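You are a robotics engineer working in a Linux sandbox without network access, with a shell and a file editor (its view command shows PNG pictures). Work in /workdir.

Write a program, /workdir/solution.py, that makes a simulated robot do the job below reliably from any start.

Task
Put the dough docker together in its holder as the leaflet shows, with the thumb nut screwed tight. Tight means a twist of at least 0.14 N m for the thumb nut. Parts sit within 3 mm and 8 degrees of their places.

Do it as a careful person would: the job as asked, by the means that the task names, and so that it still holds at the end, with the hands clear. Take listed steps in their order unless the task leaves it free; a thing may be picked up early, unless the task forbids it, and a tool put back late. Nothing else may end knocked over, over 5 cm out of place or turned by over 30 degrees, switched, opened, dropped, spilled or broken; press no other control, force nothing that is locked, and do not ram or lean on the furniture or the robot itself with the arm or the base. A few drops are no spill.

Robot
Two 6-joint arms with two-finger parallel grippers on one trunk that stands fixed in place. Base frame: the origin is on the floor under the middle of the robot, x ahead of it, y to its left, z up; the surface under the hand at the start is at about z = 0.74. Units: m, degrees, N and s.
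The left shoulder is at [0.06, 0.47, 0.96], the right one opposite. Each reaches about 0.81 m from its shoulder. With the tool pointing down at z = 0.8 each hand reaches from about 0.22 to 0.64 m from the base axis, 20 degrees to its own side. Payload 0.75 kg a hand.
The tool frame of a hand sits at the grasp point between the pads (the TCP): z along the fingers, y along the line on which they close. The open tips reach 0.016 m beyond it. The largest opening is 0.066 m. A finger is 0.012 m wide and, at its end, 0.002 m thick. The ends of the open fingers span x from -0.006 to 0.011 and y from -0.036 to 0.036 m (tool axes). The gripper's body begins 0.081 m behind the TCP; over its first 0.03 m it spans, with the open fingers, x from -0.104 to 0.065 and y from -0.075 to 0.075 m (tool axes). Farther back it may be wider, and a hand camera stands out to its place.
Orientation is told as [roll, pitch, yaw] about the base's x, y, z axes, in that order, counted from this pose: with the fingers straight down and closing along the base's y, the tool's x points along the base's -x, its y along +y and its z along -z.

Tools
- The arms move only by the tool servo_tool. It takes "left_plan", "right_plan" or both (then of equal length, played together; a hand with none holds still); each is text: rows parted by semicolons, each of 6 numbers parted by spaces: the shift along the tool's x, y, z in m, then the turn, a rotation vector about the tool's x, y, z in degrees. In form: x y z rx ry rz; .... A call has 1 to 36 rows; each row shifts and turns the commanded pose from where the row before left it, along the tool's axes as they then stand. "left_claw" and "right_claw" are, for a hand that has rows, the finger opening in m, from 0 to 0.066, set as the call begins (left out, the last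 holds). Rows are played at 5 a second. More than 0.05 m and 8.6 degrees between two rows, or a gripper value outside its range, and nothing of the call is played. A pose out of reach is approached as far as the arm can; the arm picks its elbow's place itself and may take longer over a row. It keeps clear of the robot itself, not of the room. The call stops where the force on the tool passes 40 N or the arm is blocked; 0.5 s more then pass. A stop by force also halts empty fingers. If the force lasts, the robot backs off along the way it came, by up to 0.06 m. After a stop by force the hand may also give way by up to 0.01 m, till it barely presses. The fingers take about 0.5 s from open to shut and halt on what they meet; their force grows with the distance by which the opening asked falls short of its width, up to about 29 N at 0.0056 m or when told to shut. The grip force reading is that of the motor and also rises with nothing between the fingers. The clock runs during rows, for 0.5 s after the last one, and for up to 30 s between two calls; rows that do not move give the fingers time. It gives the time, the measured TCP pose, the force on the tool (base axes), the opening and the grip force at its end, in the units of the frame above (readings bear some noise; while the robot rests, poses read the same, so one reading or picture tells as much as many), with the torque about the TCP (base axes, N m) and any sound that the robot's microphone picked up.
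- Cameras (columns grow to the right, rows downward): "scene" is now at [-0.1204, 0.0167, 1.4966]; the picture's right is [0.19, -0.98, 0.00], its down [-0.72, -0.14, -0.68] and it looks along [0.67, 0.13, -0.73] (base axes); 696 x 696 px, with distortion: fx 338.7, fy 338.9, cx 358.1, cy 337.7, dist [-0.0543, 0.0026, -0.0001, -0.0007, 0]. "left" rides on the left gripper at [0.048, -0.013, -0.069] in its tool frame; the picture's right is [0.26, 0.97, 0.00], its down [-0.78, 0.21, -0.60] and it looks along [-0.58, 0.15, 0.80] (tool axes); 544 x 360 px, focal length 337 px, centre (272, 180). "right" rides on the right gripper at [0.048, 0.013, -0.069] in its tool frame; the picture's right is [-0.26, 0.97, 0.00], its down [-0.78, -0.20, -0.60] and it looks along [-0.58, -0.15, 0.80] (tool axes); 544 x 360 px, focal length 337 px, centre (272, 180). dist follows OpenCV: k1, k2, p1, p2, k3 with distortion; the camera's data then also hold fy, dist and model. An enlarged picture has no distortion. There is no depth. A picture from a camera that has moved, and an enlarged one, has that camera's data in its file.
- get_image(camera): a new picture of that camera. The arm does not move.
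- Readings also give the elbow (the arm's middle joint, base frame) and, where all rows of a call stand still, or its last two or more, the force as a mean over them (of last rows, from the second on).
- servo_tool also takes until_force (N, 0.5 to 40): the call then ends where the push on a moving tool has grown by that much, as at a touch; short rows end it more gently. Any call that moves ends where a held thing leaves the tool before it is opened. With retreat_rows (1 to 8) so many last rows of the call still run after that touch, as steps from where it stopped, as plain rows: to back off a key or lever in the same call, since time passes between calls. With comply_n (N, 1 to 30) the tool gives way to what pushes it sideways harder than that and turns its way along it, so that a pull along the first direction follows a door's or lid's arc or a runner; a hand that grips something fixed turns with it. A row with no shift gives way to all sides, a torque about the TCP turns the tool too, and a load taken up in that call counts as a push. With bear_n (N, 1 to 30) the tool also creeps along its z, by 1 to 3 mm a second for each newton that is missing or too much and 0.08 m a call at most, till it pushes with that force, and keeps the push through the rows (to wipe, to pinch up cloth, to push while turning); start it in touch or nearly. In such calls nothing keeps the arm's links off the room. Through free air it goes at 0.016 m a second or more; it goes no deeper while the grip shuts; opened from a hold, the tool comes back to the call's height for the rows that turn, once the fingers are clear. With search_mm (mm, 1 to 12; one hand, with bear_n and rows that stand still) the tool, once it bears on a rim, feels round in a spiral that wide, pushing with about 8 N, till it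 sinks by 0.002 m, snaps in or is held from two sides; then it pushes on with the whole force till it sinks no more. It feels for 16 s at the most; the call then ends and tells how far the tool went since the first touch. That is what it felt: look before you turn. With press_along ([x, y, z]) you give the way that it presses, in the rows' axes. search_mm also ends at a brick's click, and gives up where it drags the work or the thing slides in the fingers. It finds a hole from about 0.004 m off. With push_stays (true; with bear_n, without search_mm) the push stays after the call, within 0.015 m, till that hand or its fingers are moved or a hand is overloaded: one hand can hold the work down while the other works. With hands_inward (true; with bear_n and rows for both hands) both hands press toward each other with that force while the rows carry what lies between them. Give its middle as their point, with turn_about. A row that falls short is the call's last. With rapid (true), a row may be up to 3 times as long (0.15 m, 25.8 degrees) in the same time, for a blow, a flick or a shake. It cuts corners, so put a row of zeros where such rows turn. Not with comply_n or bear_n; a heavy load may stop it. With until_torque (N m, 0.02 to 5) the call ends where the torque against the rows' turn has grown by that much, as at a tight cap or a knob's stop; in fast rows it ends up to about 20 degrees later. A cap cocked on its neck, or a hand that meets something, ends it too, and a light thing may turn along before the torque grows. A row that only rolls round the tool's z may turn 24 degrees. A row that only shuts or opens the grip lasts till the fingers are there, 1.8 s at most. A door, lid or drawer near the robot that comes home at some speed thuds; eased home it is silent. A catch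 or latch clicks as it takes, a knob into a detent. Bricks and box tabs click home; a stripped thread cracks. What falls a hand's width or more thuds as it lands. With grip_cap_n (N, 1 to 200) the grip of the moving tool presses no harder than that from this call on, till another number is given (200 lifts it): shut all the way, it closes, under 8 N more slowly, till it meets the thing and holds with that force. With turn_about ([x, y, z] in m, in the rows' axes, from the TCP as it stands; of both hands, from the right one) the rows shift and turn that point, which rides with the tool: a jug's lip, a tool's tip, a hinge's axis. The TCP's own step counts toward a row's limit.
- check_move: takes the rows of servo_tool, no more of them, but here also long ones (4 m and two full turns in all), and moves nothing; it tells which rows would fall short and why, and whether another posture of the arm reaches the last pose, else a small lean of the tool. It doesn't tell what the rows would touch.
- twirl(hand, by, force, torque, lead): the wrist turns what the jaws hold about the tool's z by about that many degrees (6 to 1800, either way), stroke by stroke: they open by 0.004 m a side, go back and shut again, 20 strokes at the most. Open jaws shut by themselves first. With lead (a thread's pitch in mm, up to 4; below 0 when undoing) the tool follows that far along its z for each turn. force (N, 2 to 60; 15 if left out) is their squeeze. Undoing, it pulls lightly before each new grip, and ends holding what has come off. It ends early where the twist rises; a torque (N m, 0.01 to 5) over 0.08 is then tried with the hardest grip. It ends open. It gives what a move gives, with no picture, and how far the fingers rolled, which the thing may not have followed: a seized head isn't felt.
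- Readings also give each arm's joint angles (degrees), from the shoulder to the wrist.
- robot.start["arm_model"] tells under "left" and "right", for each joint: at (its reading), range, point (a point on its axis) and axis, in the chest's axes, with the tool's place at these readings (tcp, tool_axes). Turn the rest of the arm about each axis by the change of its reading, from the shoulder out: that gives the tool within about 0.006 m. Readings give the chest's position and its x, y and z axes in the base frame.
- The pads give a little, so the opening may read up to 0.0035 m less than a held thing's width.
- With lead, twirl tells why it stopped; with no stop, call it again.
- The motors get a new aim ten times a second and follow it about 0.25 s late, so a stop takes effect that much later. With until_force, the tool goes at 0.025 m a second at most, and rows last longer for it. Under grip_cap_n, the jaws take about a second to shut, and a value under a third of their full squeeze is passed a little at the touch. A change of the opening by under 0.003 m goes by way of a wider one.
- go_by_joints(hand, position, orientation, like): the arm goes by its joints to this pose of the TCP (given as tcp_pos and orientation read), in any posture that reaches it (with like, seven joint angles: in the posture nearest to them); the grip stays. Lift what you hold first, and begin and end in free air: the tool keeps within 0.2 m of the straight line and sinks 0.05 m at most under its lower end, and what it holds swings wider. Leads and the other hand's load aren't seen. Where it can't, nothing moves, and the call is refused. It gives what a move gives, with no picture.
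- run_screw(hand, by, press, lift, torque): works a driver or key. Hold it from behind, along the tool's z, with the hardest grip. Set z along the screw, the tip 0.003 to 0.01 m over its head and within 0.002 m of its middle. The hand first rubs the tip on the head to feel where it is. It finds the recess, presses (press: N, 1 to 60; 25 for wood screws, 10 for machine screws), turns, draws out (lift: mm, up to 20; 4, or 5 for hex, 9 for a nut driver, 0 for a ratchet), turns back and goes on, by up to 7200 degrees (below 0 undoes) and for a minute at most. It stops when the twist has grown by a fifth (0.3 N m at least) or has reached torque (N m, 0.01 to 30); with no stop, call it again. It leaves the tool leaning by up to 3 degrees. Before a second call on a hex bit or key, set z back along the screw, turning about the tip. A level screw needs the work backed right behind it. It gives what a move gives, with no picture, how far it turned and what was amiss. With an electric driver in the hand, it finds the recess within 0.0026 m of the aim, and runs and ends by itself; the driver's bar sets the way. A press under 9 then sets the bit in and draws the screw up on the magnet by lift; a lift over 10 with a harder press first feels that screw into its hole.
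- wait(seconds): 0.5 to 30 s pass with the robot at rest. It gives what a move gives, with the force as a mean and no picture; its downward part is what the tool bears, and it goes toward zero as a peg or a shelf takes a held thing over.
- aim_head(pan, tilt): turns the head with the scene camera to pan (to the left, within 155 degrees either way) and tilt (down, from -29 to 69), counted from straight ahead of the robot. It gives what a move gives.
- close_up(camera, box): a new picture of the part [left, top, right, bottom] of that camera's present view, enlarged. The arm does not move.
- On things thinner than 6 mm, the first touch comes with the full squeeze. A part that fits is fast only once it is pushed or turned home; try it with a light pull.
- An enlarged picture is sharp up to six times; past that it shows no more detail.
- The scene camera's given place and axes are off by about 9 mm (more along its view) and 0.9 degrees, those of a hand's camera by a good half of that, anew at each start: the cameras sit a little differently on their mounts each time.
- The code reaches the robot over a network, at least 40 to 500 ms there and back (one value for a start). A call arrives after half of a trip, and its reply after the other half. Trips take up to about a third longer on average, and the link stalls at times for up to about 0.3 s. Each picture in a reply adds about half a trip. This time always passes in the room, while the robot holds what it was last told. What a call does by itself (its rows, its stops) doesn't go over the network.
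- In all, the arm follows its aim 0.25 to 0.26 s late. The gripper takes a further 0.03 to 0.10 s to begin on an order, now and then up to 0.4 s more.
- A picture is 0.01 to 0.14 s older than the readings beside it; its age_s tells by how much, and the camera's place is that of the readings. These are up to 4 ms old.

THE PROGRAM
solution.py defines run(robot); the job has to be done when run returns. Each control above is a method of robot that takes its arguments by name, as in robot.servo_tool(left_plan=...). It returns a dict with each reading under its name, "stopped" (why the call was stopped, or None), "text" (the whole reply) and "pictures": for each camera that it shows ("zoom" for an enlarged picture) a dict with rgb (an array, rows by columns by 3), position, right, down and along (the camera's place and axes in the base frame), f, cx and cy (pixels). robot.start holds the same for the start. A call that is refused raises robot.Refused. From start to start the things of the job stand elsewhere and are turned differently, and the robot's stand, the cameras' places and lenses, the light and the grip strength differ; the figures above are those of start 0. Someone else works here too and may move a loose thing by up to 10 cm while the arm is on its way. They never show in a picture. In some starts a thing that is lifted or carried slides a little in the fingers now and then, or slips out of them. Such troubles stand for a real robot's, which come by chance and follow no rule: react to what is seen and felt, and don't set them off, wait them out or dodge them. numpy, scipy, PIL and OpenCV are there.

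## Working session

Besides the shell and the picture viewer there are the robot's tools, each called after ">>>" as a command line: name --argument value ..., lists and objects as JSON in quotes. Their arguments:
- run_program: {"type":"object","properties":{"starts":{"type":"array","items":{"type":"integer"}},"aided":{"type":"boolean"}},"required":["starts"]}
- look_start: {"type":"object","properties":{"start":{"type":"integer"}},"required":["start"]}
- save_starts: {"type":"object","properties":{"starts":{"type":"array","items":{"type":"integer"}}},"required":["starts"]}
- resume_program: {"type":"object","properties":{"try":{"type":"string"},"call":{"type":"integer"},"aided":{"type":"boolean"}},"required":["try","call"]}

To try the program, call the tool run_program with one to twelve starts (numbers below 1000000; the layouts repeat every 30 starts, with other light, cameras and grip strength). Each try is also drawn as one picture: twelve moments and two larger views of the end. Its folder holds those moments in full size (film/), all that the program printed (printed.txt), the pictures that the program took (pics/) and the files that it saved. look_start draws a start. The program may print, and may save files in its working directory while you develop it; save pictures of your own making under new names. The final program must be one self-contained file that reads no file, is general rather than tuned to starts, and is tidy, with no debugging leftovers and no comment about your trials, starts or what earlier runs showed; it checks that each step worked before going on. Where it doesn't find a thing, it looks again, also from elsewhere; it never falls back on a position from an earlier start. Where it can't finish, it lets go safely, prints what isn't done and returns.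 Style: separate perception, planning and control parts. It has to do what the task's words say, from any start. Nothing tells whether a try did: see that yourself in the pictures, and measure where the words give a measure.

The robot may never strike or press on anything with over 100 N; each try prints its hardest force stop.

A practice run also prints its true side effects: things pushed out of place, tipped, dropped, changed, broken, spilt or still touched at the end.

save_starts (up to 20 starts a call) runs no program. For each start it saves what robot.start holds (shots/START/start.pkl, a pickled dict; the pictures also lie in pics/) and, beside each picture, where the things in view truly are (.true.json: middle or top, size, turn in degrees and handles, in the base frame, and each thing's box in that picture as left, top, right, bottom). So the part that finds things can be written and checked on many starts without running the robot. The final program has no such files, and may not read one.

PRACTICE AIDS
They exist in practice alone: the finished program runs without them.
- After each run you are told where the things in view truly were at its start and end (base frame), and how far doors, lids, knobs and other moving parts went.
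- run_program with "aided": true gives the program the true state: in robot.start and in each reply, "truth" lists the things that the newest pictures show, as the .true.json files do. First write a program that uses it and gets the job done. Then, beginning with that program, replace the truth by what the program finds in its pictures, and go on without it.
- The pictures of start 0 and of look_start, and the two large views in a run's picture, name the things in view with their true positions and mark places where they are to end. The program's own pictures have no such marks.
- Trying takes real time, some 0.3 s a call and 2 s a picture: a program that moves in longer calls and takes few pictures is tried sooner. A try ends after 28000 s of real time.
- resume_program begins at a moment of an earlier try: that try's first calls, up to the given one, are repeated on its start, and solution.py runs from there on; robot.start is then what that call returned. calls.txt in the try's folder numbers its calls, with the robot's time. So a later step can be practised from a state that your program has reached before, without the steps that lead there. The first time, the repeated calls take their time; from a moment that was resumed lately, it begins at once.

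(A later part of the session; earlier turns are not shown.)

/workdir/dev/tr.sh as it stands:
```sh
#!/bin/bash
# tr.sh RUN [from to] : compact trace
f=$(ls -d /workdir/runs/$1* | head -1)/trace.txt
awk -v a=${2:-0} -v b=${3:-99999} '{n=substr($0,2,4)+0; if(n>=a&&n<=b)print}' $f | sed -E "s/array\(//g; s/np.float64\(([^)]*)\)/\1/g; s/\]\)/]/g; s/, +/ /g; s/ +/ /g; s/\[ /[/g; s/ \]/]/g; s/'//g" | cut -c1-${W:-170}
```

```bash
cd /workdir && W=170 dev/tr.sh 017_start2 0 9999 | grep -n "=== part 13" ; W=170 dev/tr.sh 017_start2 0 9999 | awk '/=== part 13/{f=1} f' | grep -v "miss\|stack 13\|fit end bush\|tip 0" | head -150
```

```text
343:[485 831.9] === part 13 thumb nut [589.3 266.9 750.] left heading 130.0 tilt 5.0 station 350.0 180.0 cost 0.1
[485 831.9] === part 13 thumb nut [589.3 266.9 750.] left heading 130.0 tilt 5.0 station 350.0 180.0 cost 0.1
[490 845.4] axle [451.3 172. 933.3] [1.8 -0.8] q [-38.3 35.3 64.1 2.4 75.7 151.4]
[493 848.6] axle [451.5 170.7 933.6] [1.5 0.] q [-39.6 38.2 59.9 5. 80.7 104.5]
[496 851.6] axle [452.3 169.7 933.8] [0.9 0.1] q [-39.4 41.9 53.8 4.2 86.9 60.4]
[499 854.6] axle [453.7 169.6 933.5] [0.2 -0.2] q [-38.2 44.4 49.4 1.4 91.2 16.7]
[502 857.6] axle [454.7 170.8 933.] [0.1 -0.7] q [-36.3 44.4 50.1 -2.2 90. -26.1]
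[504 864.5] fit thumb nut 0.96 ([-0.8 1. 0.2] [2.4 -2.3] 15.2) {rim: 0.95 foot: 1.0}
[506 866.5] fit thumb nut 0.89 ([-2.5 2.1 -0.5] [3.6 -3.] 15.5) {rim: 0.83 foot: 1.0}
[509 871.5] grip thumb nut 28.3 11.7 [-6.3 2.9 0.7]
[513 880.4] true nut [0.453 0.171 0.97] -80.0 3 {}
[513 880.4] fit thumb nut 0.83 ([0.2 -0.1 -0.1] [0.3 -1.8] 10.7) {rim: 0.76 foot: 0.93}
[518 886.4] on tip [0.8 -0.3 -1.5] [6.3 -5.1 3.1] -2.3
[519 896.7] swing -179.9 F [4.9 -4.2 1.2] T [0.06 0.13 0.03] w 28.3 lag [-0.2 -2.3 0.2 0.2 -0.3 0.2]
[522 907.3] swing 178.1 F [6.6 -4.3 0.7] T [0.04 0.05 -0.03] w 47.3 lag [-0.1 -2.5 -0.1 0. -0.2 -0.5]
[523 907.3] true nut [0.453 0.17 0.941] 99.0 1 {}
[523 907.3] fit thumb nut 0.8 ([0. 0.3 -0.9] [-1.9 1.] 8.2) {rim: 0.78 foot: 0.86}
[523 907.3] nut depth 2.4 slip -2.7
[528 914.6] grip thumb nut 28.3 8.6 [1.1 -0.4 1.3]
[529 921.8] swing -177.9 F [4.4 -3.8 1.0] T [0.12 0.03 0.08] w 28.3 lag [-0.1 -2.4 0.3 0.1 -0.4 0.3]
[532 932.7] swing 177.7 F [6.4 -4.8 1.1] T [0.06 0.08 0.02] w 47.3 lag [-0.2 -2.4 -0.4 0.1 0.2 -0.5]
[533 932.7] true nut [0.453 0.17 0.94] -81.0 1 {}
[533 932.7] fit thumb nut 0.8 ([-0.6 -0.4 -0.7] [-2.1 0.1] 9.1) {rim: 0.78 foot: 0.86}
[533 932.7] nut depth 3.2 slip -1.3
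[536 937.7] grip thumb nut 28.7 8.3 [0.6 -1.5 0.2]
[537 945.7] swing -177.7 F [5.2 -5.5 2.1] T [0.11 0.06 0.06] w 28.3 lag [-0. -2. -0.2 0.1 0.1 0.1]
[540 957.0] swing 179.0 F [5.1 -4.3 1.0] T [0.07 0.08 -0.04] w 47.6 lag [-0.1 -2.3 -0.1 -0.2 -0.2 -0.3]
[541 957.0] true nut [0.452 0.17 0.94] 100.0 1 {}
[541 957.0] fit thumb nut 0.8 ([-1. -0.7 -0.2] [-2.4 -0.2] 9.4) {rim: 0.81 foot: 0.79}
[541 957.0] nut depth 3.8 slip -2.0
[543 961.2] grip thumb nut 28.3 8.8 [3.0 -0.6 -0.3]
[544 970.0] swing -179.1 F [4.2 -4.3 1.8] T [0.12 0.1 0.04] w 28.3 lag [-0.1 -2.1 -0.2 0.1 0.2 0.2]
[547 980.9] swing 177.5 F [6.7 -4.7 0.4] T [0.08 0.06 0.0] w 47.3 lag [-0.3 -2.6 -0.2 0.1 0.1 -0.9]
[548 980.9] true nut [0.453 0.17 0.939] -81.0 1 {}
[548 980.9] fit thumb nut 0.68 ([-0.4 -0.6 -0.1] [-0.9 -1.6] 9.3) {rim: 0.83 foot: 0.39}
[548 980.9] nut depth 4.3 slip -1.1
[552 987.1] grip thumb nut 28.7 9.1 [1.0 -1.0 -0.3]
[553 994.4] swing -177.4 F [4.2 -3.0 -0.2] T [0.07 -0.07 0.05] w 28.3 lag [-0.2 -2.2 0. 0.3 -0.1 -0.1]
[556 1005.2] swing 179.0 F [6.7 -5.0 0.5] T [0.05 0.06 -0.02] w 46.5 lag [-0.1 -2.7 0.6 -0.2 -0.7 -0.7]
[557 1005.2] true nut [0.453 0.17 0.938] 100.0 1 {}
[557 1005.2] fit thumb nut 0.78 ([-0.2 0. -0.2] [-2.4 -0.3] 9.9) {rim: 0.8 foot: 0.74}
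[557 1005.2] nut depth 4.9 slip -2.0
[560 1010.3] grip thumb nut 28.7 8.3 [3.9 -3.0 -1.0]
[561 1018.3] swing -178.8 F [5.4 -5.3 0.9] T [0.07 0.04 0.04] w 28.3 lag [-0.1 -2.5 0.3 0.1 -0.3 0.3]
[564 1029.2] swing 178.5 F [6.6 -5.0 2.0] T [0.07 0.11 -0.02] w 47.3 lag [-0.2 -2.6 -0.1 0.1 0.1 -0.5]
[565 1029.2] true nut [0.453 0.17 0.938] -81.0 1 {}
[565 1029.2] fit thumb nut 0.72 ([-0.8 -0.5 -0.2] [-1.6 -0.9] 9.6) {rim: 0.81 foot: 0.54}
[565 1029.2] nut depth 5.4 slip -1.5
[570 1036.4] grip thumb nut 28.3 8.4 [4.4 -2.9 -0.1]
[571 1044.8] swing -179.2 F [2.9 -3.7 -0.1] T [0.03 0.04 0.02] w 28.3 lag [-0. -2.4 0.1 0.1 -0.2 -0.]
[574 1055.7] swing 178.1 F [4.6 -4.0 0.4] T [0.05 0.02 0.01] w 47.3 lag [-0.4 -2.7 0.1 0.2 -0.4 -0.7]
[575 1055.7] true nut [0.453 0.17 0.937] 99.0 1 {}
[575 1055.7] fit thumb nut 0.78 ([-1. -0.6 -0.5] [-2. -1.] 9.1) {rim: 0.8 foot: 0.74}
[575 1055.7] nut depth 6.1 slip -1.3
[579 1061.9] grip thumb nut 28.3 8.2 [0.2 -0.7 5.2]
[580 1069.1] swing -177.7 F [4.7 -4.6 0.0] T [0.02 0.04 0.0] w 28.3 lag [-0.1 -2.5 0.3 0.1 -0.4 0.1]
[583 1080.0] swing 178.8 F [3.3 -2.1 0.4] T [0.05 0.04 0.01] w 47.3 lag [-0.2 -2.7 0.5 -0.1 -0.5 -0.6]
[584 1080.0] true nut [0.453 0.17 0.936] -79.0 1 {}
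[584 1080.0] fit thumb nut 0.74 ([-0.9 -0.8 -0.3] [-1.6 -1.1] 10.6) {rim: 0.82 foot: 0.59}
[584 1080.0] nut depth 6.7 slip -0.8
[589 1087.2] grip thumb nut 28.7 8.7 [4.0 -3.0 0.3]
[590 1095.7] swing -179.0 F [3.8 -5.8 1.0] T [0.18 0.04 -0.02] w 28.7 lag [-0.2 -2.6 0.3 0.4 -0.2 -0.3]
[593 1106.5] swing 179.3 F [5.8 -5.0 1.2] T [0.09 0.09 -0.02] w 46.5 lag [-0.3 -2.7 0.6 -0.1 -0.4 -0.6]
[594 1106.5] true nut [0.454 0.17 0.936] 100.0 1 {}
[594 1106.5] fit thumb nut 0.72 ([-0.1 -0.7 -0.2] [-1.2 -1.1] 10.8) {rim: 0.8 foot: 0.57}
[594 1106.5] nut depth 7.3 slip -0.9
[599 1113.7] grip thumb nut 28.3 8.8 [1.5 -1.2 -0.6]
[600 1121.0] swing -179.0 F [3.8 -4.9 -0.3] T [0.05 -0.03 0.03] w 28.3 lag [-0.2 -2.5 0.3 0.5 -0.2 -0.1]
[603 1131.8] swing 179.2 F [5.0 -3.9 0.7] T [0.0 0.04 -0.02] w 47.3 lag [-0.4 -2.7 0.1 0.1 -0.1 -0.7]
[604 1131.8] true nut [0.454 0.17 0.935] -81.0 1 {}
[604 1131.8] fit thumb nut 0.73 ([-0.1 -1. -0.2] [-1.6 -1.] 9.3) {rim: 0.8 foot: 0.59}
[604 1131.8] nut depth 7.8 slip -2.4
[609 1139.1] grip thumb nut 28.3 9.4 [5.3 -3.0 -0.1]
[610 1150.3] swing -180.1 F [4.0 -5.0 0.5] T [0.14 0.11 0.02] w 28.3 lag [-0.3 -2.5 0.2 0.6 -0.2 -0.5]
[613 1161.2] swing 176.8 F [5.4 -3.8 0.6] T [0.13 0.06 0.0] w 47.3 lag [-0.3 -2.9 0.5 0. -0.4 -0.9]
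[614 1161.2] true nut [0.454 0.17 0.935] 98.0 1 {}
[614 1161.2] fit thumb nut 0.73 ([0.1 -0.6 -0.5] [-1.5 -0.9] 7.8) {rim: 0.82 foot: 0.56}
[614 1161.2] nut depth 8.5 slip -1.4
[619 1168.3] grip thumb nut 28.7 8.8 [3.4 -2.3 -0.3]
[620 1175.5] swing -175.7 F [2.0 -3.0 0.5] T [0.01 -0.01 0.16] w 29.4 lag [-0.3 -2.7 0.6 0.3 -0.6 0.5]
[623 1186.5] swing 178.9 F [6.6 -4.1 0.9] T [0.1 0.07 -0.02] w 47.3 lag [-0.5 -2.9 0.6 0.1 -0.5 -0.9]
[624 1186.5] true nut [0.452 0.17 0.934] -71.0 1 {}
[624 1186.5] fit thumb nut 0.77 ([-1.5 0. -0.1] [-1.5 -0.5] 19.3) {rim: 0.83 foot: 0.63}
[624 1186.5] nut depth 9.0 slip 7.1
[629 1193.8] grip thumb nut 29.4 8.6 [5.7 -4.6 0.2]
[630 1201.0] swing -178.3 F [6.4 -5.6 -0.1] T [0.05 0.06 0.18] w 29.0 lag [-0.5 -2.8 0.7 0.6 -0.5 0.5]
[633 1211.8] swing 187.5 F [6.7 -5.5 0.7] T [0.06 0.09 -0.02] w 46.9 lag [-0.6 -2.9 0.6 0.3 -0.5 -1.1]
[634 1211.8] true nut [0.452 0.17 0.934] -74.0 1 {}
[634 1211.8] fit thumb nut 0.77 ([-1.2 0.3 0.1] [-1.8 -1.4] 16.0) {rim: 0.84 foot: 0.62}
[634 1211.8] nut depth 9.4 slip -5.0
[637 1217.1] grip thumb nut 28.3 8.8 [2.3 -2.5 -0.6]
[638 1226.8] swing -188.6 F [8.4 -8.1 0.2] T [0.08 0.05 0.09] w 26.9 lag [-0.3 -2.8 0.8 0.3 -0.4 0.]
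[641 1237.3] swing 174.6 F [3.5 -2.8 -1.3] T [-0.03 -0.04 -0.01] w 47.3 lag [-0.5 -2.8 0.5 0.1 -0.5 -0.8]
[642 1237.3] true nut [0.447 0.17 0.934] -74.0 1 {}
[642 1237.3] fit thumb nut 0.84 ([-6.3 -0.1 0.9] [-2.9 -0.5] 15.6) {rim: 0.91 foot: 0.65}
[642 1237.3] TROUBLE the nut does not sit straight on the axle
[643 1238.9] swing 0.6 F [6.6 -4.9 0.8] T [0.04 0.12 -0.06] w 47.3 lag [-0.8 -2.7 0.4 0.4 -0.2 -0.8]
[644 1238.9] true nut [0.447 0.17 0.934] -74.0 1 {}
[644 1238.9] fit thumb nut 0.84 ([-6.3 0. 0.5] [-2.8 -0.7] 15.8) {rim: 0.91 foot: 0.68}
[644 1238.9] TROUBLE the nut does not sit straight on the axle
[645 1240.6] swing -0.9 F [6.3 -5.2 0.8] T [-0.01 0.04 0.01] w 47.3 lag [-0.7 -2.7 0.3 0.2 -0.1 -0.3]
[646 1240.6] true nut [0.447 0.17 0.934] -74.0 1 {}
[646 1240.6] fit thumb nut 0.83 ([-6.3 0.1 0.6] [-2.6 0.2] 15.4) {rim: 0.89 foot: 0.68}
[646 1240.6] TROUBLE the nut does not sit straight on the axle
[647 1242.2] swing -0.1 F [-4.2 3.7 -1.3] T [0.07 0.02 -0.04] w 47.3 lag [-0.7 -0.6 0.1 0.2 -0.5 -0.9]
[648 1242.2] true nut [0.447 0.17 0.934] -74.0 1 {}
[648 1242.2] fit thumb nut 0.82 ([-6.1 -0. 0.6] [-3.1 -1.] 15.6) {rim: 0.88 foot: 0.71}
[648 1242.2] TROUBLE the nut does not sit straight on the axle
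[649 1243.8] swing 0.5 F [5.4 -4.8 0.7] T [0.04 0.1 0.0] w 47.3 lag [-0.4 -2.7 0.7 0.3 -0.4 -0.8]
[650 1243.8] true nut [0.447 0.17 0.934] -74.0 1 {}
[650 1243.8] fit thumb nut 0.84 ([-6.2 -0. 0.6] [-2.9 -0.6] 15.6) {rim: 0.93 foot: 0.61}
[650 1243.8] TROUBLE the nut does not sit straight on the axle
```

```bash
cd /workdir && python3 dev/calls.py 017_start14 646 670 -t | cut -c1-420; cat dev/calls.py; cat dev/pics.py; ls runs/017_start14 runs/017_start14/film
```

```text
646 servo_tool left 2 {} 1347.3 [0.5001, 0.2663, 0.9449] [-1.2, -2.9, 8.5] [0.6, -0.3, 1.7] [0.03, 0.13, -0.01] 0.0473 0.2 [25.1, 25.0, 0.0, 77.0, -0.6, 74.9, 33.7] 
time: 1347.3
left_tcp_pos: [0.5001, 0.2663, 0.9449]
left_orientation: [-1.2, -2.9, 8.5]
left_force: [0.6, -0.3, 1.7]
left_torque: [0.03, 0.13, -0.01]
left_width: 0.0473
left_gripper_force: 0.2
left_joint angles: [25.1, 25.0, 0.0, 77.0, -0.6, 74.9, 33.7]
left_elbow: [0.2239, 0.393, 1.2071]
right_tcp_pos: [0.3548, -0.6101, 1.0631]
right_orientation: [-0.2, -9.0, -24.9]
right_force: [0.0, 0.3, -0.2]
right_torque: [0.0, -0.01, 0.0]
right_width: 0.0656
right_gripper_force: 0.0
right_joint angles: [-25.3, -12.1, 0.0, 103.2, -0.2, 80.0, -0.4]
right_elbow: [0.0561, -0.4678, 1.2659]
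left joints allow a turn about the tool's z of: [200.0, -140.0]
chest position: [-0.0, -0.0002, 0.9598]
chest axes: [[1.0, 0.0, 0.0], [0.0, 1.0, 0.0], [0.0, 0.0, 1.0]]
head pan, tilt: [24.6, 50.1]
647 servo_tool left 5 {'grip_cap_n': 10.0, 'left_claw': 0.0} 1350.3 [0.5, 0.2674, 0.9423] [-1.0, -2.9, 8.5] [-1.8, 2.0, 1.9] [-0.02, 0.02, 0.0] 0.0284 8.8 [25.1, 25.1, 0.0, 77.4, -0.8, 74.6, 33.7] 
time: 1350.3
left_tcp_pos: [0.5, 0.2674, 0.9423]
left_orientation: [-1.0, -2.9, 8.5]
left_force: [-1.8, 2.0, 1.9]
left_mean force: [0.14, 0.36, 2.25]
left_torque: [-0.02, 0.02, 0.0]
left_width: 0.0284
left_gripper_force: 8.8
left_joint angles: [25.1, 25.1, 0.0, 77.4, -0.8, 74.6, 33.7]
left_elbow: [0.2239, 0.393, 1.2071]
right_tcp_pos: [0.3549, -0.6101, 1.0631]
right_orientation: [-0.2, -9.0, -24.9]
right_force: [0.3, -0.3, 0.7]
right_mean force: [-0.03, 0.03, -0.17]
right_torque: [0.02, 0.04, 0.02]
right_width: 0.0656
right_gripper_force: 0.2
right_joint angles: [-25.3, -12.1, 0.0, 103.2, -0.2, 80.0, -0.4]
right_elbow: [0.0561, -0.4678, 1.2659]
left joints allow a turn about the tool's z of: [200.0, -140.0]
chest position: [-0.0, -0.0002, 0.9598]
chest axes: [[1.0, 0.0, 0.0001], [0.0, 1.0, 0.0], [-0.0001, 0.0, 1.0]]
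head pan, tilt: [24.6, 50.1]
648 servo_tool left 34 {'until_torque': 0.12} 1359.9 [0.4894, 0.2641, 0.9438] [1.3, 0.5, -174.7] [-5.8, 3.1, -0.7] [-0.05, 0.02, 0.07] 0.0275 7.7 [25.2, 24.6, 0.0, 77.7, 0.9, 76.5, -149.7] 
time: 1359.9
left_tcp_pos: [0.4894, 0.2641, 0.9438]
left_orientation: [1.3, 0.5, -174.7]
left_force: [-5.8, 3.1, -0.7]
left_torque: [-0.05, 0.02, 0.07]
left_width: 0.0275
left_gripper_force: 7.7
left_joint angles: [25.2, 24.6, 0.0, 77.7, 0.9, 76.5, -149.7]
left_elbow: [0.2221, 0.394, 1.2079]
right_tcp_pos: [0.3549, -0.6101, 1.0631]
right_orientation: [-0.2, -9.0, -24.9]
right_force: [-0.7, -0.5, -0.4]
right_torque: [-0.01, 0.04, -0.04]
right_width: 0.0656
right_gripper_force: 0.0
right_joint angles: [-25.3, -12.1, 0.0, 103.2, -0.2, 80.0, -0.4]
right_elbow: [0.0561, -0.4678, 1.2659]
left joints allow a turn about the tool's z of: [20.0, -320.0]
chest position: [-0.0001, -0.0002, 0.9598]
chest axes: [[1.0, 0.0, 0.0001], [0.0, 1.0, -0.0001], [-0.0001, 0.0001, 1.0]]
head pan, tilt: [24.6, 50.1]
649 servo_tool left 3 {'left_claw': 0.047} 1361.4 [0.4901, 0.2638, 0.9442] [1.4, 0.7, -174.9] [-0.3, 0.6, 0.5] [0.0, 0.07, 0.04] 0.0466 0.1 [25.3, 24.7, 0.0, 77.6, 0.9, 76.4, -149.9] 
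time: 1361.4
left_tcp_pos: [0.4901, 0.2638, 0.9442]
left_orientation: [1.4, 0.7, -174.9]
left_force: [-0.3, 0.6, 0.5]
left_mean force: [-2.12, 1.0, -0.1]
left_torque: [0.0, 0.07, 0.04]
left_width: 0.0466
left_gripper_force: 0.1
left_joint angles: [25.3, 24.7, 0.0, 77.6, 0.9, 76.4, -149.9]
left_elbow: [0.222, 0.393, 1.2079]
right_tcp_pos: [0.3549, -0.6101, 1.0631]
right_orientation: [-0.2, -9.0, -24.9]
right_force: [0.6, 0.6, 0.1]
right_mean force: [0.16, -0.19, -0.09]
right_torque: [-0.01, -0.01, 0.02]
right_width: 0.0656
right_gripper_force: 0.1
right_joint angles: [-25.3, -12.1, 0.0, 103.2, -0.2, 80.0, -0.4]
right_elbow: [0.0561, -0.4678, 1.2659]
left joints allow a turn about the tool's z of: [20.0, -320.0]
chest position: [-0.0, -0.0002, 0.9598]
chest axes: [[1.0, 0.0, 0.0], [0.0, 1.0, 0.0], [0.0, 0.0, 1.0]]
head pan, tilt: [24.6, 50.1]
650 servo_tool left 36 {} 1369.2 [0.4969, 0.2671, 0.9548] [-1.2, -3.8, -1.8] [0.9, -0.7, -1.4] [-0.04, -0.02, -0.01] 0.0466 0.1 [25.1, 23.3, 0.0, 77.8, -0.4, 75.0, 23.3] 
time: 1369.2
left_tcp_pos: [0.4969, 0.2671, 0.9548]
left_orientation: [-1.2, -3.8, -1.8]
left_force: [0.9, -0.7, -1.4]
left_torque: [-0.04, -0.02, -0.01]
left_width: 0.0466
left_gripper_force: 0.1
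left_joint angles: [25.1, 23.3, 0.0, 77.8, -0.4, 75.0, 23.3]
left_elbow: [0.217, 0.3959, 1.212]
right_tcp_pos: [0.3549, -0.6101, 1.0631]
right_orientation: [-0.2, -9.0, -24.9]
right_force: [0.2, 0.3, 0.5]
right_torque: [-0.02, -0.02, -0.01]
right_width: 0.0656
right_gripper_force: 0.0
right_joint angles: [-25.3, -12.1, 0.0, 103.2, -0.2, 80.0, -0.4]
right_elbow: [0.0561, -0.4678, 1.2659]
left joints allow a turn about the tool's z of: [190.0, -150.0]
chest position: [-0.0, -0.0002, 0.9598]
chest axes: [[1.0, 0.0, 0.0], [0.0, 1.0, 0.0], [0.0, 0.0, 1.0]]
head pan, tilt: [24.6, 50.1]
651 servo_tool left 3 {} 1370.5 [0.4974, 0.2678, 0.955] [-1.6, -3.7, 6.7] [1.8, -0.5, -1.7] [0.02, 0.0, 0.0] 0.0466 0.1 [25.1, 23.3, 0.0, 77.7, -0.6, 75.0, 31.8] 
time: 1370.5
left_tcp_pos: [0.4974, 0.2678, 0.955]
left_orientation: [-1.6, -3.7, 6.7]
left_force: [1.8, -0.5, -1.7]
left_torque: [0.02, 0.0, 0.0]
left_width: 0.0466
left_gripper_force: 0.1
left_joint angles: [25.1, 23.3, 0.0, 77.7, -0.6, 75.0, 31.8]
left_elbow: [0.217, 0.3971, 1.2119]
right_tcp_pos: [0.3549, -0.6101, 1.0631]
right_orientation: [-0.2, -9.0, -24.9]
right_force: [0.4, 0.7, -0.1]
right_torque: [-0.04, 0.01, 0.0]
right_width: 0.0656
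right_gripper_force: 0.0
right_joint angles: [-25.3, -12.1, 0.0, 103.2, -0.2, 80.0, -0.4]
right_elbow: [0.0561, -0.4678, 1.2659]
left joints allow a turn about the tool's z of: [200.0, -140.0]
chest position: [-0.0, -0.0002, 0.9598]
chest axes: [[1.0, 0.0, 0.0], [0.0, 1.0, 0.0], [0.0, 0.0, 1.0]]
head pan, tilt: [24.6, 50.1]
652 close_up left 1 {'box': [89, 0, 408, 212]} None 
1.70 times; it has an f, cx and cy of its own
653 servo_tool left 2 {} 1371.9 [0.5005, 0.2663, 0.9481] [-1.2, -3.0, 7.1] [-4.3, 1.3, -0.9] [-0.02, -0.03, 0.0] 0.0466 0.0 [25.0, 24.9, 0.0, 76.6, -0.5, 75.4, 32.2] 
time: 1371.9
left_tcp_pos: [0.5005, 0.2663, 0.9481]
left_orientation: [-1.2, -3.0, 7.1]
left_force: [-4.3, 1.3, -0.9]
left_torque: [-0.02, -0.03, 0.0]
left_width: 0.0466
left_gripper_force: 0.0
left_joint angles: [25.0, 24.9, 0.0, 76.6, -0.5, 75.4, 32.2]
left_elbow: [0.2229, 0.394, 1.207]
right_tcp_pos: [0.3548, -0.6101, 1.0631]
right_orientation: [-0.2, -9.0, -24.9]
right_force: [0.9, -0.5, -0.1]
right_torque: [0.0, 0.01, -0.01]
right_width: 0.0656
right_gripper_force: 0.0
right_joint angles: [-25.3, -12.1, 0.0, 103.2, -0.2, 80.0, -0.4]
right_elbow: [0.0561, -0.4678, 1.2659]
left joints allow a turn about the tool's z of: [200.0, -140.0]
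chest position: [-0.0, -0.0002, 0.9598]
chest axes: [[1.0, 0.0, 0.0], [0.0, 1.0, 0.0], [0.0, 0.0, 1.0]]
head pan, tilt: [24.6, 50.1]
654 servo_tool left 2 {} 1373.0 [0.5007, 0.2673, 0.9428] [-1.3, -3.2, 7.3] [1.4, -0.2, 1.9] [0.05, 0.07, 0.03] 0.0466 0.1 [24.9, 24.9, 0.0, 77.5, -0.5, 74.2, 32.2] 
time: 1373.0
left_tcp_pos: [0.5007, 0.2673, 0.9428]
left_orientation: [-1.3, -3.2, 7.3]
left_force: [1.4, -0.2, 1.9]
left_torque: [0.05, 0.07, 0.03]
left_width: 0.0466
left_gripper_force: 0.1
left_joint angles: [24.9, 24.9, 0.0, 77.5, -0.5, 74.2, 32.2]
left_elbow: [0.2239, 0.3942, 1.207]
right_tcp_pos: [0.3548, -0.6101, 1.0631]
right_orientation: [-0.2, -9.0, -24.9]
right_force: [-0.1, 0.2, 0.9]
right_torque: [-0.01, 0.02, 0.01]
right_width: 0.0656
right_gripper_force: 0.0
right_joint angles: [-25.3, -12.1, 0.0, 103.2, -0.2, 80.0, -0.4]
right_elbow: [0.0561, -0.4678, 1.2659]
left joints allow a turn about the tool's z of: [200.0, -140.0]
chest position: [-0.0, -0.0002, 0.9598]
chest axes: [[1.0, 0.0, 0.0], [0.0, 1.0, 0.0], [0.0, 0.0, 1.0]]
head pan, tilt: [24.6, 50.1]
655 servo_tool left 2 {} 1374.0 [0.5007, 0.2683, 0.9426] [-1.0, -3.2, 7.2] [-3.9, 1.6, -0.9] [-0.02, 0.01, -0.01] 0.0466 0.1 [24.9, 24.9, 0.0, 77.6, -0.8, 74.2, 32.3] 
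time: 1374.0
left_tcp_pos: [0.5007, 0.2683, 0.9426]
left_orientation: [-1.0, -3.2, 7.2]
left_force: [-3.9, 1.6, -0.9]
left_torque: [-0.02, 0.01, -0.01]
left_width: 0.0466
left_gripper_force: 0.1
left_joint angles: [24.9, 24.9, 0.0, 77.6, -0.8, 74.2, 32.3]
left_elbow: [0.2239, 0.3942, 1.207]
right_tcp_pos: [0.3548, -0.6101, 1.0631]
right_orientation: [-0.2, -9.0, -24.9]
right_force: [0.5, 0.3, -0.7]
right_torque: [-0.01, -0.01, -0.01]
right_width: 0.0656
right_gripper_force: 0.0
right_joint angles: [-25.3, -12.1, 0.0, 103.2, -0.2, 80.0, -0.4]
right_elbow: [0.0561, -0.4678, 1.2659]
left joints allow a turn about the tool's z of: [200.0, -140.0]
chest position: [-0.0, -0.0002, 0.9598]
chest axes: [[1.0, 0.0, 0.0], [0.0, 1.0, 0.0], [0.0, 0.0, 1.0]]
head pan, tilt: [24.6, 50.1]
656 servo_tool left 2 {} 1375.1 [0.5013, 0.2657, 0.9456] [-1.7, -3.0, 7.4] [-4.1, 2.0, -0.4] [0.05, -0.09, 0.01] 0.0466 0.0 [24.9, 25.0, 0.0, 76.8, -0.2, 74.7, 32.2] 
time: 1375.1
left_tcp_pos: [0.5013, 0.2657, 0.9456]
left_orientation: [-1.7, -3.0, 7.4]
left_force: [-4.1, 2.0, -0.4]
left_torque: [0.05, -0.09, 0.01]
left_width: 0.0466
left_gripper_force: 0.0
left_joint angles: [24.9, 25.0, 0.0, 76.8, -0.2, 74.7, 32.2]
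left_elbow: [0.2239, 0.3942, 1.207]
right_tcp_pos: [0.3548, -0.6101, 1.0631]
right_orientation: [-0.2, -9.0, -24.9]
right_force: [-0.5, 0.3, -0.5]
right_torque: [-0.02, 0.0, 0.01]
right_width: 0.0656
right_gripper_force: 0.0
right_joint angles: [-25.3, -12.1, 0.0, 103.2, -0.2, 80.0, -0.4]
right_elbow: [0.0561, -0.4678, 1.2659]
left joints allow a turn about the tool's z of: [200.0, -140.0]
chest position: [-0.0, -0.0002, 0.9598]
chest axes: [[1.0, 0.0, 0.0], [0.0, 1.0, 0.0], [0.0, 0.0, 1.0]]
head pan, tilt: [24.6, 50.1]
657 servo_tool left 5 {'grip_cap_n': 10.0, 'left_claw': 0.0} 1378.1 [0.5031, 0.267, 0.9452] [-1.6, -3.2, 7.0] [-0.1, 1.4, 2.8] [0.03, 0.05, -0.03] 0.0284 9.7 [24.7, 25.1, 0.0, 76.8, -0.3, 74.5, 31.8] 
time: 1378.1
left_tcp_pos: [0.5031, 0.267, 0.9452]
left_orientation: [-1.6, -3.2, 7.0]
left_force: [-0.1, 1.4, 2.8]
left_mean force: [-1.78, 1.49, 1.03]
left_torque: [0.03, 0.05, -0.03]
left_width: 0.0284
left_gripper_force: 9.7
left_joint angles: [24.7, 25.1, 0.0, 76.8, -0.3, 74.5, 31.8]
left_elbow: [0.2249, 0.3938, 1.2059]
right_tcp_pos: [0.3549, -0.6101, 1.0631]
right_orientation: [-0.2, -9.0, -24.9]
right_force: [-0.1, -0.1, -0.3]
right_mean force: [-0.07, 0.0, 0.0]
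right_torque: [0.01, -0.03, 0.03]
right_width: 0.0656
right_gripper_force: 0.0
right_joint angles: [-25.3, -12.1, 0.0, 103.2, -0.2, 80.0, -0.4]
right_elbow: [0.0561, -0.4678, 1.2659]
left joints allow a turn about the tool's z of: [200.0, -140.0]
chest position: [-0.0, -0.0002, 0.9598]
chest axes: [[1.0, 0.0, 0.0001], [0.0, 1.0, 0.0], [-0.0001, 0.0, 1.0]]
head pan, tilt: [24.6, 50.1]
658 servo_tool left 34 {'until_torque': 0.12} 1383.1 [0.4983, 0.2735, 0.9593] [3.6, -1.1, -100.9] [-0.1, 2.7, 0.3] [-0.02, -0.02, 0.0] 0.0035 1.0 [24.0, 23.1, 0.0, 77.3, 0.3, 75.9, -76.9] stopped in row 22 (left hand): the held thing left the tool; the commanded pose is now the measured one
time: 1383.1
left_tcp_pos: [0.4983, 0.2735, 0.9593]
left_orientation: [3.6, -1.1, -100.9]
left_force: [-0.1, 2.7, 0.3]
left_torque: [-0.02, -0.02, 0.0]
left_width: 0.0035
left_gripper_force: 1.0
left_joint angles: [24.0, 23.1, 0.0, 77.3, 0.3, 75.9, -76.9]
left_elbow: [0.217, 0.4, 1.2129]
right_tcp_pos: [0.3548, -0.6101, 1.0631]
right_orientation: [-0.2, -9.0, -24.9]
right_force: [0.1, -0.2, 0.0]
right_torque: [0.01, 0.0, -0.01]
right_width: 0.0656
right_gripper_force: 0.0
right_joint angles: [-25.3, -12.1, 0.0, 103.2, -0.2, 80.0, -0.4]
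right_elbow: [0.0561, -0.4678, 1.2659]
left joints allow a turn about the tool's z of: [100.0, -250.0]
chest position: [-0.0, -0.0001, 0.9598]
chest axes: [[1.0, 0.0, 0.0], [0.0, 1.0, -0.0001], [0.0, 0.0001, 1.0]]
head pan, tilt: [24.6, 50.1]
stopped in row 22 (left hand): the held thing left the tool; the commanded pose is now the measured one
659 servo_tool left 3 {'left_claw': 0.047} 1384.8 [0.4988, 0.2725, 0.9594] [3.8, -1.3, -100.1] [1.3, -0.9, 0.3] [0.07, 0.09, -0.03] 0.0473 0.1 [24.1, 23.1, 0.0, 77.3, 0.3, 75.7, -76.1] 
time: 1384.8
left_tcp_pos: [0.4988, 0.2725, 0.9594]
left_orientation: [3.8, -1.3, -100.1]
left_force: [1.3, -0.9, 0.3]
left_mean force: [1.02, 0.27, 0.26]
left_torque: [0.07, 0.09, -0.03]
left_width: 0.0473
left_gripper_force: 0.1
left_joint angles: [24.1, 23.1, 0.0, 77.3, 0.3, 75.7, -76.1]
left_elbow: [0.217, 0.4, 1.2129]
right_tcp_pos: [0.3548, -0.6101, 1.0631]
right_orientation: [-0.2, -9.0, -24.9]
right_force: [-0.4, 0.2, -0.7]
right_mean force: [0.15, -0.11, 0.08]
right_torque: [0.0, -0.01, 0.03]
right_width: 0.0656
right_gripper_force: 0.1
right_joint angles: [-25.3, -12.1, 0.0, 103.2, -0.2, 80.0, -0.4]
right_elbow: [0.0561, -0.4678, 1.2659]
left joints allow a turn about the tool's z of: [100.0, -250.0]
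chest position: [-0.0, -0.0002, 0.9598]
chest axes: [[1.0, 0.0, 0.0], [0.0, 1.0, 0.0], [0.0, 0.0, 1.0]]
head pan, tilt: [24.6, 50.1]
660 servo_tool left 19 {} 1389.2 [0.4995, 0.2638, 0.9545] [-0.4, -4.1, -17.3] [4.2, -2.2, 0.0] [0.04, 0.08, -0.01] 0.0473 0.2 [25.2, 24.0, 0.0, 76.8, -0.2, 75.1, 7.9] 
time: 1389.2
left_tcp_pos: [0.4995, 0.2638, 0.9545]
left_orientation: [-0.4, -4.1, -17.3]
left_force: [4.2, -2.2, 0.0]
left_torque: [0.04, 0.08, -0.01]
left_width: 0.0473
left_gripper_force: 0.2
left_joint angles: [25.2, 24.0, 0.0, 76.8, -0.2, 75.1, 7.9]
left_elbow: [0.2202, 0.3951, 1.21]
right_tcp_pos: [0.3548, -0.6101, 1.0631]
right_orientation: [-0.2, -9.0, -24.9]
right_force: [-0.1, -0.8, -0.3]
right_torque: [0.0, -0.01, 0.0]
right_width: 0.0656
right_gripper_force: 0.1
right_joint angles: [-25.3, -12.1, 0.0, 103.2, -0.2, 80.0, -0.4]
right_elbow: [0.0561, -0.4678, 1.2659]
left joints allow a turn about the tool's z of: [180.0, -160.0]
chest position: [-0.0, -0.0002, 0.9598]
chest axes: [[1.0, 0.0, 0.0], [0.0, 1.0, 0.0], [0.0, 0.0, 1.0]]
head pan, tilt: [24.6, 50.1]
661 close_up left 1 {'box': [90, 0, 423, 220]} None 
1.63 times; it has an f, cx and cy of its own
662 servo_tool left 2 {} 1390.8 [0.5039, 0.2642, 0.949] [-0.1, -3.6, -17.2] [-4.2, 1.2, -0.6] [-0.07, -0.09, 0.03] 0.0473 0.0 [25.0, 25.3, 0.0, 75.7, -0.4, 75.4, 7.9] 
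time: 1390.8
left_tcp_pos: [0.5039, 0.2642, 0.949]
left_orientation: [-0.1, -3.6, -17.2]
left_force: [-4.2, 1.2, -0.6]
left_torque: [-0.07, -0.09, 0.03]
left_width: 0.0473
left_gripper_force: 0.0
left_joint angles: [25.0, 25.3, 0.0, 75.7, -0.4, 75.4, 7.9]
left_elbow: [0.2251, 0.3929, 1.2062]
right_tcp_pos: [0.3549, -0.6101, 1.0631]
right_orientation: [-0.2, -9.0, -24.9]
right_force: [0.8, 0.2, 0.2]
right_torque: [0.01, -0.01, 0.01]
right_width: 0.0656
right_gripper_force: 0.1
right_joint angles: [-25.3, -12.1, 0.0, 103.2, -0.2, 80.0, -0.4]
right_elbow: [0.0561, -0.4678, 1.2659]
left joints allow a turn about the tool's z of: [180.0, -160.0]
chest position: [-0.0, -0.0002, 0.9598]
chest axes: [[1.0, 0.0, 0.0], [0.0, 1.0, 0.0], [0.0, 0.0, 1.0]]
head pan, tilt: [24.6, 50.1]
663 servo_tool left 2 {} 1391.9 [0.5038, 0.2667, 0.9477] [0.1, -3.1, -18.2] [-0.9, 0.1, -0.2] [-0.01, -0.04, 0.0] 0.0473 0.1 [24.8, 25.5, 0.0, 75.6, -0.4, 75.9, 6.7] 
time: 1391.9
left_tcp_pos: [0.5038, 0.2667, 0.9477]
left_orientation: [0.1, -3.1, -18.2]
left_force: [-0.9, 0.1, -0.2]
left_torque: [-0.01, -0.04, 0.0]
left_width: 0.0473
left_gripper_force: 0.1
left_joint angles: [24.8, 25.5, 0.0, 75.6, -0.4, 75.9, 6.7]
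left_elbow: [0.226, 0.393, 1.205]
right_tcp_pos: [0.3549, -0.6101, 1.0631]
right_orientation: [-0.2, -9.0, -24.9]
right_force: [-0.1, -1.0, 0.3]
right_torque: [0.01, 0.03, 0.0]
right_width: 0.0656
right_gripper_force: 0.0
right_joint angles: [-25.3, -12.1, 0.0, 103.2, -0.2, 80.0, -0.4]
right_elbow: [0.0561, -0.4678, 1.2659]
left joints allow a turn about the tool's z of: [180.0, -160.0]
chest position: [-0.0, -0.0002, 0.9598]
chest axes: [[1.0, 0.0, 0.0], [0.0, 1.0, 0.0], [0.0, 0.0, 1.0]]
head pan, tilt: [24.6, 50.1]
664 servo_tool left 2 {} 1393.0 [0.5011, 0.2656, 0.9454] [-0.5, -2.6, -17.9] [-1.1, -0.1, 0.3] [-0.01, -0.07, -0.03] 0.0473 0.1 [24.8, 25.6, 0.0, 76.0, 0.2, 75.9, 6.8] 
time: 1393.0
left_tcp_pos: [0.5011, 0.2656, 0.9454]
left_orientation: [-0.5, -2.6, -17.9]
left_force: [-1.1, -0.1, 0.3]
left_torque: [-0.01, -0.07, -0.03]
left_width: 0.0473
left_gripper_force: 0.1
left_joint angles: [24.8, 25.6, 0.0, 76.0, 0.2, 75.9, 6.8]
left_elbow: [0.226, 0.393, 1.205]
right_tcp_pos: [0.3549, -0.6101, 1.0631]
right_orientation: [-0.2, -9.0, -24.9]
right_force: [0.9, 0.7, 0.9]
right_torque: [0.04, 0.0, -0.01]
right_width: 0.0656
right_gripper_force: 0.1
right_joint angles: [-25.3, -12.1, 0.0, 103.2, -0.2, 80.0, -0.4]
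right_elbow: [0.0561, -0.4678, 1.2659]
left joints allow a turn about the tool's z of: [180.0, -160.0]
chest position: [-0.0, -0.0002, 0.9598]
chest axes: [[1.0, 0.0, 0.0], [0.0, 1.0, 0.0], [0.0, 0.0, 1.0]]
head pan, tilt: [24.6, 50.1]
665 servo_tool left 5 {'grip_cap_n': 22.0, 'left_claw': 0.0} 1395.2 [0.5006, 0.266, 0.9451] [-0.6, -2.4, -17.8] [0.4, 0.3, 4.5] [-0.02, 0.03, 0.03] 0.029 19.3 [24.7, 25.6, 0.0, 76.0, 0.4, 76.0, 6.8] 
time: 1395.2
left_tcp_pos: [0.5006, 0.266, 0.9451]
left_orientation: [-0.6, -2.4, -17.8]
left_force: [0.4, 0.3, 4.5]
left_mean force: [0.4, 0.13, 3.08]
left_torque: [-0.02, 0.03, 0.03]
left_width: 0.029
left_gripper_force: 19.3
left_joint angles: [24.7, 25.6, 0.0, 76.0, 0.4, 76.0, 6.8]
left_elbow: [0.226, 0.393, 1.205]
right_tcp_pos: [0.3549, -0.6101, 1.0631]
right_orientation: [-0.2, -9.0, -24.9]
right_force: [-0.4, -0.7, -0.2]
right_mean force: [0.1, -0.24, 0.05]
right_torque: [0.01, -0.02, -0.04]
right_width: 0.0656
right_gripper_force: 0.1
right_joint angles: [-25.3, -12.1, 0.0, 103.2, -0.2, 80.0, -0.4]
right_elbow: [0.0561, -0.4678, 1.2659]
left joints allow a turn about the tool's z of: [180.0, -160.0]
chest position: [-0.0001, -0.0002, 0.9598]
chest axes: [[1.0, 0.0, 0.0001], [0.0, 1.0, 0.0], [-0.0001, 0.0, 1.0]]
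head pan, tilt: [24.6, 50.1]
666 servo_tool left 36 {'until_torque': 0.2} 1403.5 [0.5008, 0.2708, 0.9467] [1.9, -1.7, -63.4] [-6.6, 9.7, 5.8] [-0.06, 0.08, 0.45] 0.0275 17.7 [24.5, 25.1, 0.0, 76.5, -0.4, 75.9, -38.9] 
time: 1403.5
left_tcp_pos: [0.5008, 0.2708, 0.9467]
left_orientation: [1.9, -1.7, -63.4]
left_force: [-6.6, 9.7, 5.8]
left_torque: [-0.06, 0.08, 0.45]
left_width: 0.0275
left_gripper_force: 17.7
left_joint angles: [24.5, 25.1, 0.0, 76.5, -0.4, 75.9, -38.9]
left_elbow: [0.2249, 0.3952, 1.206]
right_tcp_pos: [0.3549, -0.6101, 1.0631]
right_orientation: [-0.2, -9.0, -24.9]
right_force: [0.3, 0.4, -0.4]
right_torque: [0.0, 0.04, -0.03]
right_width: 0.0656
right_gripper_force: 0.0
right_joint angles: [-25.3, -12.1, 0.0, 103.2, -0.2, 80.0, -0.4]
right_elbow: [0.0561, -0.4678, 1.2659]
left joints allow a turn about the tool's z of: [130.0, -210.0]
chest position: [-0.0003, 0.0, 0.9598]
chest axes: [[1.0, 0.0, 0.0003], [0.0, 1.0, -0.0002], [-0.0003, 0.0002, 1.0]]
head pan, tilt: [24.6, 50.1]
667 servo_tool left 36 {'until_torque': 0.2} 1409.8 [0.5015, 0.2726, 0.9604] [4.3, 0.9, -116.6] [0.3, 0.0, -0.3] [-0.03, 0.0, -0.02] 0.0 26.4 [24.4, 23.2, 0.0, 76.9, -0.8, 75.5, -92.0] stopped in row 29 (left hand): the held thing left the tool; the commanded pose is now the measured one
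time: 1409.8
left_tcp_pos: [0.5015, 0.2726, 0.9604]
left_orientation: [4.3, 0.9, -116.6]
left_force: [0.3, 0.0, -0.3]
left_torque: [-0.03, 0.0, -0.02]
left_width: 0.0
left_gripper_force: 26.4
left_joint angles: [24.4, 23.2, 0.0, 76.9, -0.8, 75.5, -92.0]
left_elbow: [0.2172, 0.3991, 1.2119]
right_tcp_pos: [0.3548, -0.6101, 1.0631]
right_orientation: [-0.2, -9.0, -24.9]
right_force: [0.7, 0.2, -0.8]
right_torque: [0.0, 0.01, 0.01]
right_width: 0.0656
right_gripper_force: 0.0
right_joint angles: [-25.3, -12.1, 0.0, 103.2, -0.2, 80.0, -0.4]
right_elbow: [0.0561, -0.4678, 1.2659]
left joints allow a turn about the tool's z of: [80.0, -260.0]
chest position: [-0.0, -0.0002, 0.9598]
chest axes: [[1.0, 0.0, 0.0], [0.0, 1.0, 0.0], [0.0, 0.0, 1.0]]
head pan, tilt: [24.6, 50.1]
stopped in row 29 (left hand): the held thing left the tool; the commanded pose is now the measured one
668 servo_tool left 3 {'left_claw': 0.047} 1411.5 [0.5021, 0.2718, 0.9604] [4.6, 0.8, -116.3] [2.6, -1.4, 0.9] [0.06, 0.06, 0.0] 0.0473 0.0 [24.4, 23.2, 0.0, 76.9, -0.7, 75.2, -91.8] 
time: 1411.5
left_tcp_pos: [0.5021, 0.2718, 0.9604]
left_orientation: [4.6, 0.8, -116.3]
left_force: [2.6, -1.4, 0.9]
left_mean force: [0.62, -0.3, 0.21]
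left_torque: [0.06, 0.06, 0.0]
left_width: 0.0473
left_gripper_force: 0.0
left_joint angles: [24.4, 23.2, 0.0, 76.9, -0.7, 75.2, -91.8]
left_elbow: [0.2172, 0.3991, 1.2119]
right_tcp_pos: [0.3548, -0.6101, 1.0631]
right_orientation: [-0.2, -9.0, -24.9]
right_force: [1.0, 0.3, 0.8]
right_mean force: [-0.04, -0.04, -0.02]
right_torque: [0.0, -0.02, 0.01]
right_width: 0.0656
right_gripper_force: 0.1
right_joint angles: [-25.3, -12.1, 0.0, 103.2, -0.2, 80.0, -0.4]
right_elbow: [0.0561, -0.4678, 1.2659]
left joints allow a turn about the tool's z of: [80.0, -260.0]
chest position: [-0.0, -0.0002, 0.9598]
chest axes: [[1.0, 0.0, 0.0], [0.0, 1.0, 0.0], [0.0, 0.0, 1.0]]
head pan, tilt: [24.6, 50.1]
669 servo_tool left 3 {} 1412.7 [0.4953, 0.2605, 0.9645] [3.1, -0.6, -117.1] [-4.8, 1.9, -1.1] [-0.01, -0.1, 0.01] 0.0473 0.1 [25.4, 23.9, 0.0, 75.0, 0.6, 78.1, -91.8] 
time: 1412.7
left_tcp_pos: [0.4953, 0.2605, 0.9645]
left_orientation: [3.1, -0.6, -117.1]
left_force: [-4.8, 1.9, -1.1]
left_torque: [-0.01, -0.1, 0.01]
left_width: 0.0473
left_gripper_force: 0.1
left_joint angles: [25.4, 23.9, 0.0, 75.0, 0.6, 78.1, -91.8]
left_elbow: [0.219, 0.3941, 1.21]
right_tcp_pos: [0.3548, -0.6101, 1.0631]
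right_orientation: [-0.2, -9.0, -24.9]
right_force: [0.2, 0.5, 0.0]
right_torque: [-0.02, -0.01, 0.01]
right_width: 0.0656
right_gripper_force: 0.1
right_joint angles: [-25.3, -12.1, 0.0, 103.2, -0.2, 80.0, -0.4]
right_elbow: [0.0561, -0.4678, 1.2659]
left joints allow a turn about the tool's z of: [80.0, -260.0]
chest position: [-0.0, -0.0002, 0.9598]
chest axes: [[1.0, 0.0, 0.0], [0.0, 1.0, 0.0], [0.0, 0.0, 1.0]]
head pan, tilt: [24.6, 50.1]
670 servo_tool left 27 {'left_claw': 0.066} 1418.8 [0.3561, 0.6078, 1.061] [-1.1, -9.2, 25.4] [3.1, 1.3, 1.7] [0.01, -0.06, 0.0] 0.066 0.1 [-25.7, -12.2, 0.0, 103.7, 1.2, 79.4, -0.6] 
time: 1418.8
left_tcp_pos: [0.3561, 0.6078, 1.061]
left_orientation: [-1.1, -9.2, 25.4]
left_force: [3.1, 1.3, 1.7]
left_torque: [0.01, -0.06, 0.0]
left_width: 0.066
left_gripper_force: 0.1
left_joint angles: [-25.7, -12.2, 0.0, 103.7, 1.2, 79.4, -0.6]
left_elbow: [0.0549, 0.468, 1.2661]
right_tcp_pos: [0.3549, -0.6101, 1.0631]
right_orientation: [-0.2, -9.0, -24.9]
right_force: [0.5, 0.4, -1.3]
right_torque: [-0.01, -0.01, -0.01]
right_width: 0.0656
right_gripper_force: 0.1
right_joint angles: [-25.3, -12.1, 0.0, 103.2, -0.2, 80.0, -0.4]
right_elbow: [0.0561, -0.4678, 1.2659]
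left joints allow a turn about the tool's z of: [170.0, -170.0]
chest position: [-0.0, -0.0002, 0.9598]
chest axes: [[1.0, 0.0, 0.0], [0.0, 1.0, 0.0], [0.0, 0.0, 1.0]]
head pan, tilt: [24.6, 50.1]
"""calls.py RUN lo hi [-t]: readings of these calls"""
import sys,pickle,glob,numpy as np
d=sorted(glob.glob('/workdir/runs/%s*'%sys.argv[1]))[0];lo,hi=int(sys.argv[2]),int(sys.argv[3]);f=open(d+'/replies.pkl','rb')
for n in range(hi+1):
    try: name,a,r=pickle.load(f)
    except EOFError: break
    if n<lo: continue
    if isinstance(r,str): print(n,name,r);continue
    h='left' if 'left_plan' in a or a.get('hand')=='left' or a.get('camera')=='left' else 'right'
    rows=a.get(h+'_plan','').count(';')+1
    print(n,name,h,rows,{k:v for k,v in a.items() if 'plan' not in k and k not in('hand','camera')},r.get('time'),*[r.get(h+'_'+k) for k in('tcp_pos','orientation','force','torque','width','gripper_force','joint angles')] if h+'_tcp_pos' in r else '',r.get('stopped') or '')
    if '-t' in sys.argv: print(r['text'])
"""pics.py RUN calls... : sheet of the pictures of these calls"""
import sys,glob,pickle,cv2,os,numpy as np
MM=.001;exec(open('/workdir/dev/drawing.py').read())
d=sorted(glob.glob('/workdir/runs/%s*'%sys.argv[1]))[0];want=[int(a) for a in sys.argv[2:]];W=int(os.environ.get('SIZE',500));ims=[]
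for n,(name,a,r) in enumerate(replies(d)):
    if n>max(want): break
    if n in want and not isinstance(r,str):
        for c,p in r['pictures'].items():
            im=p['rgb'][...,::-1].copy();k=min(W/im.shape[1],W*2/3/im.shape[0]);im=cv2.resize(im,None,fx=k,fy=k,interpolation=cv2.INTER_AREA if k<1 else cv2.INTER_CUBIC)
            o=np.zeros((W*2//3+1,W,3),np.uint8);o[:im.shape[0],:im.shape[1]]=im;ims.append(label(o,'%d %s'%(n,c)))
sheet(ims,min(int(os.environ.get('COLS',3)),len(ims)))
runs/017_start14:
calls.txt
film
film.png
pics
printed.txt
replies.pkl
solution.py
trace.txt

runs/017_start14/film:
00_0s.png
01_46s.png
02_86s.png
03_149s.png
04_230s.png
05_317s.png
06_495s.png
07_655s.png
08_809s.png
09_998s.png
10_1176s.png
11_1419s.png
```

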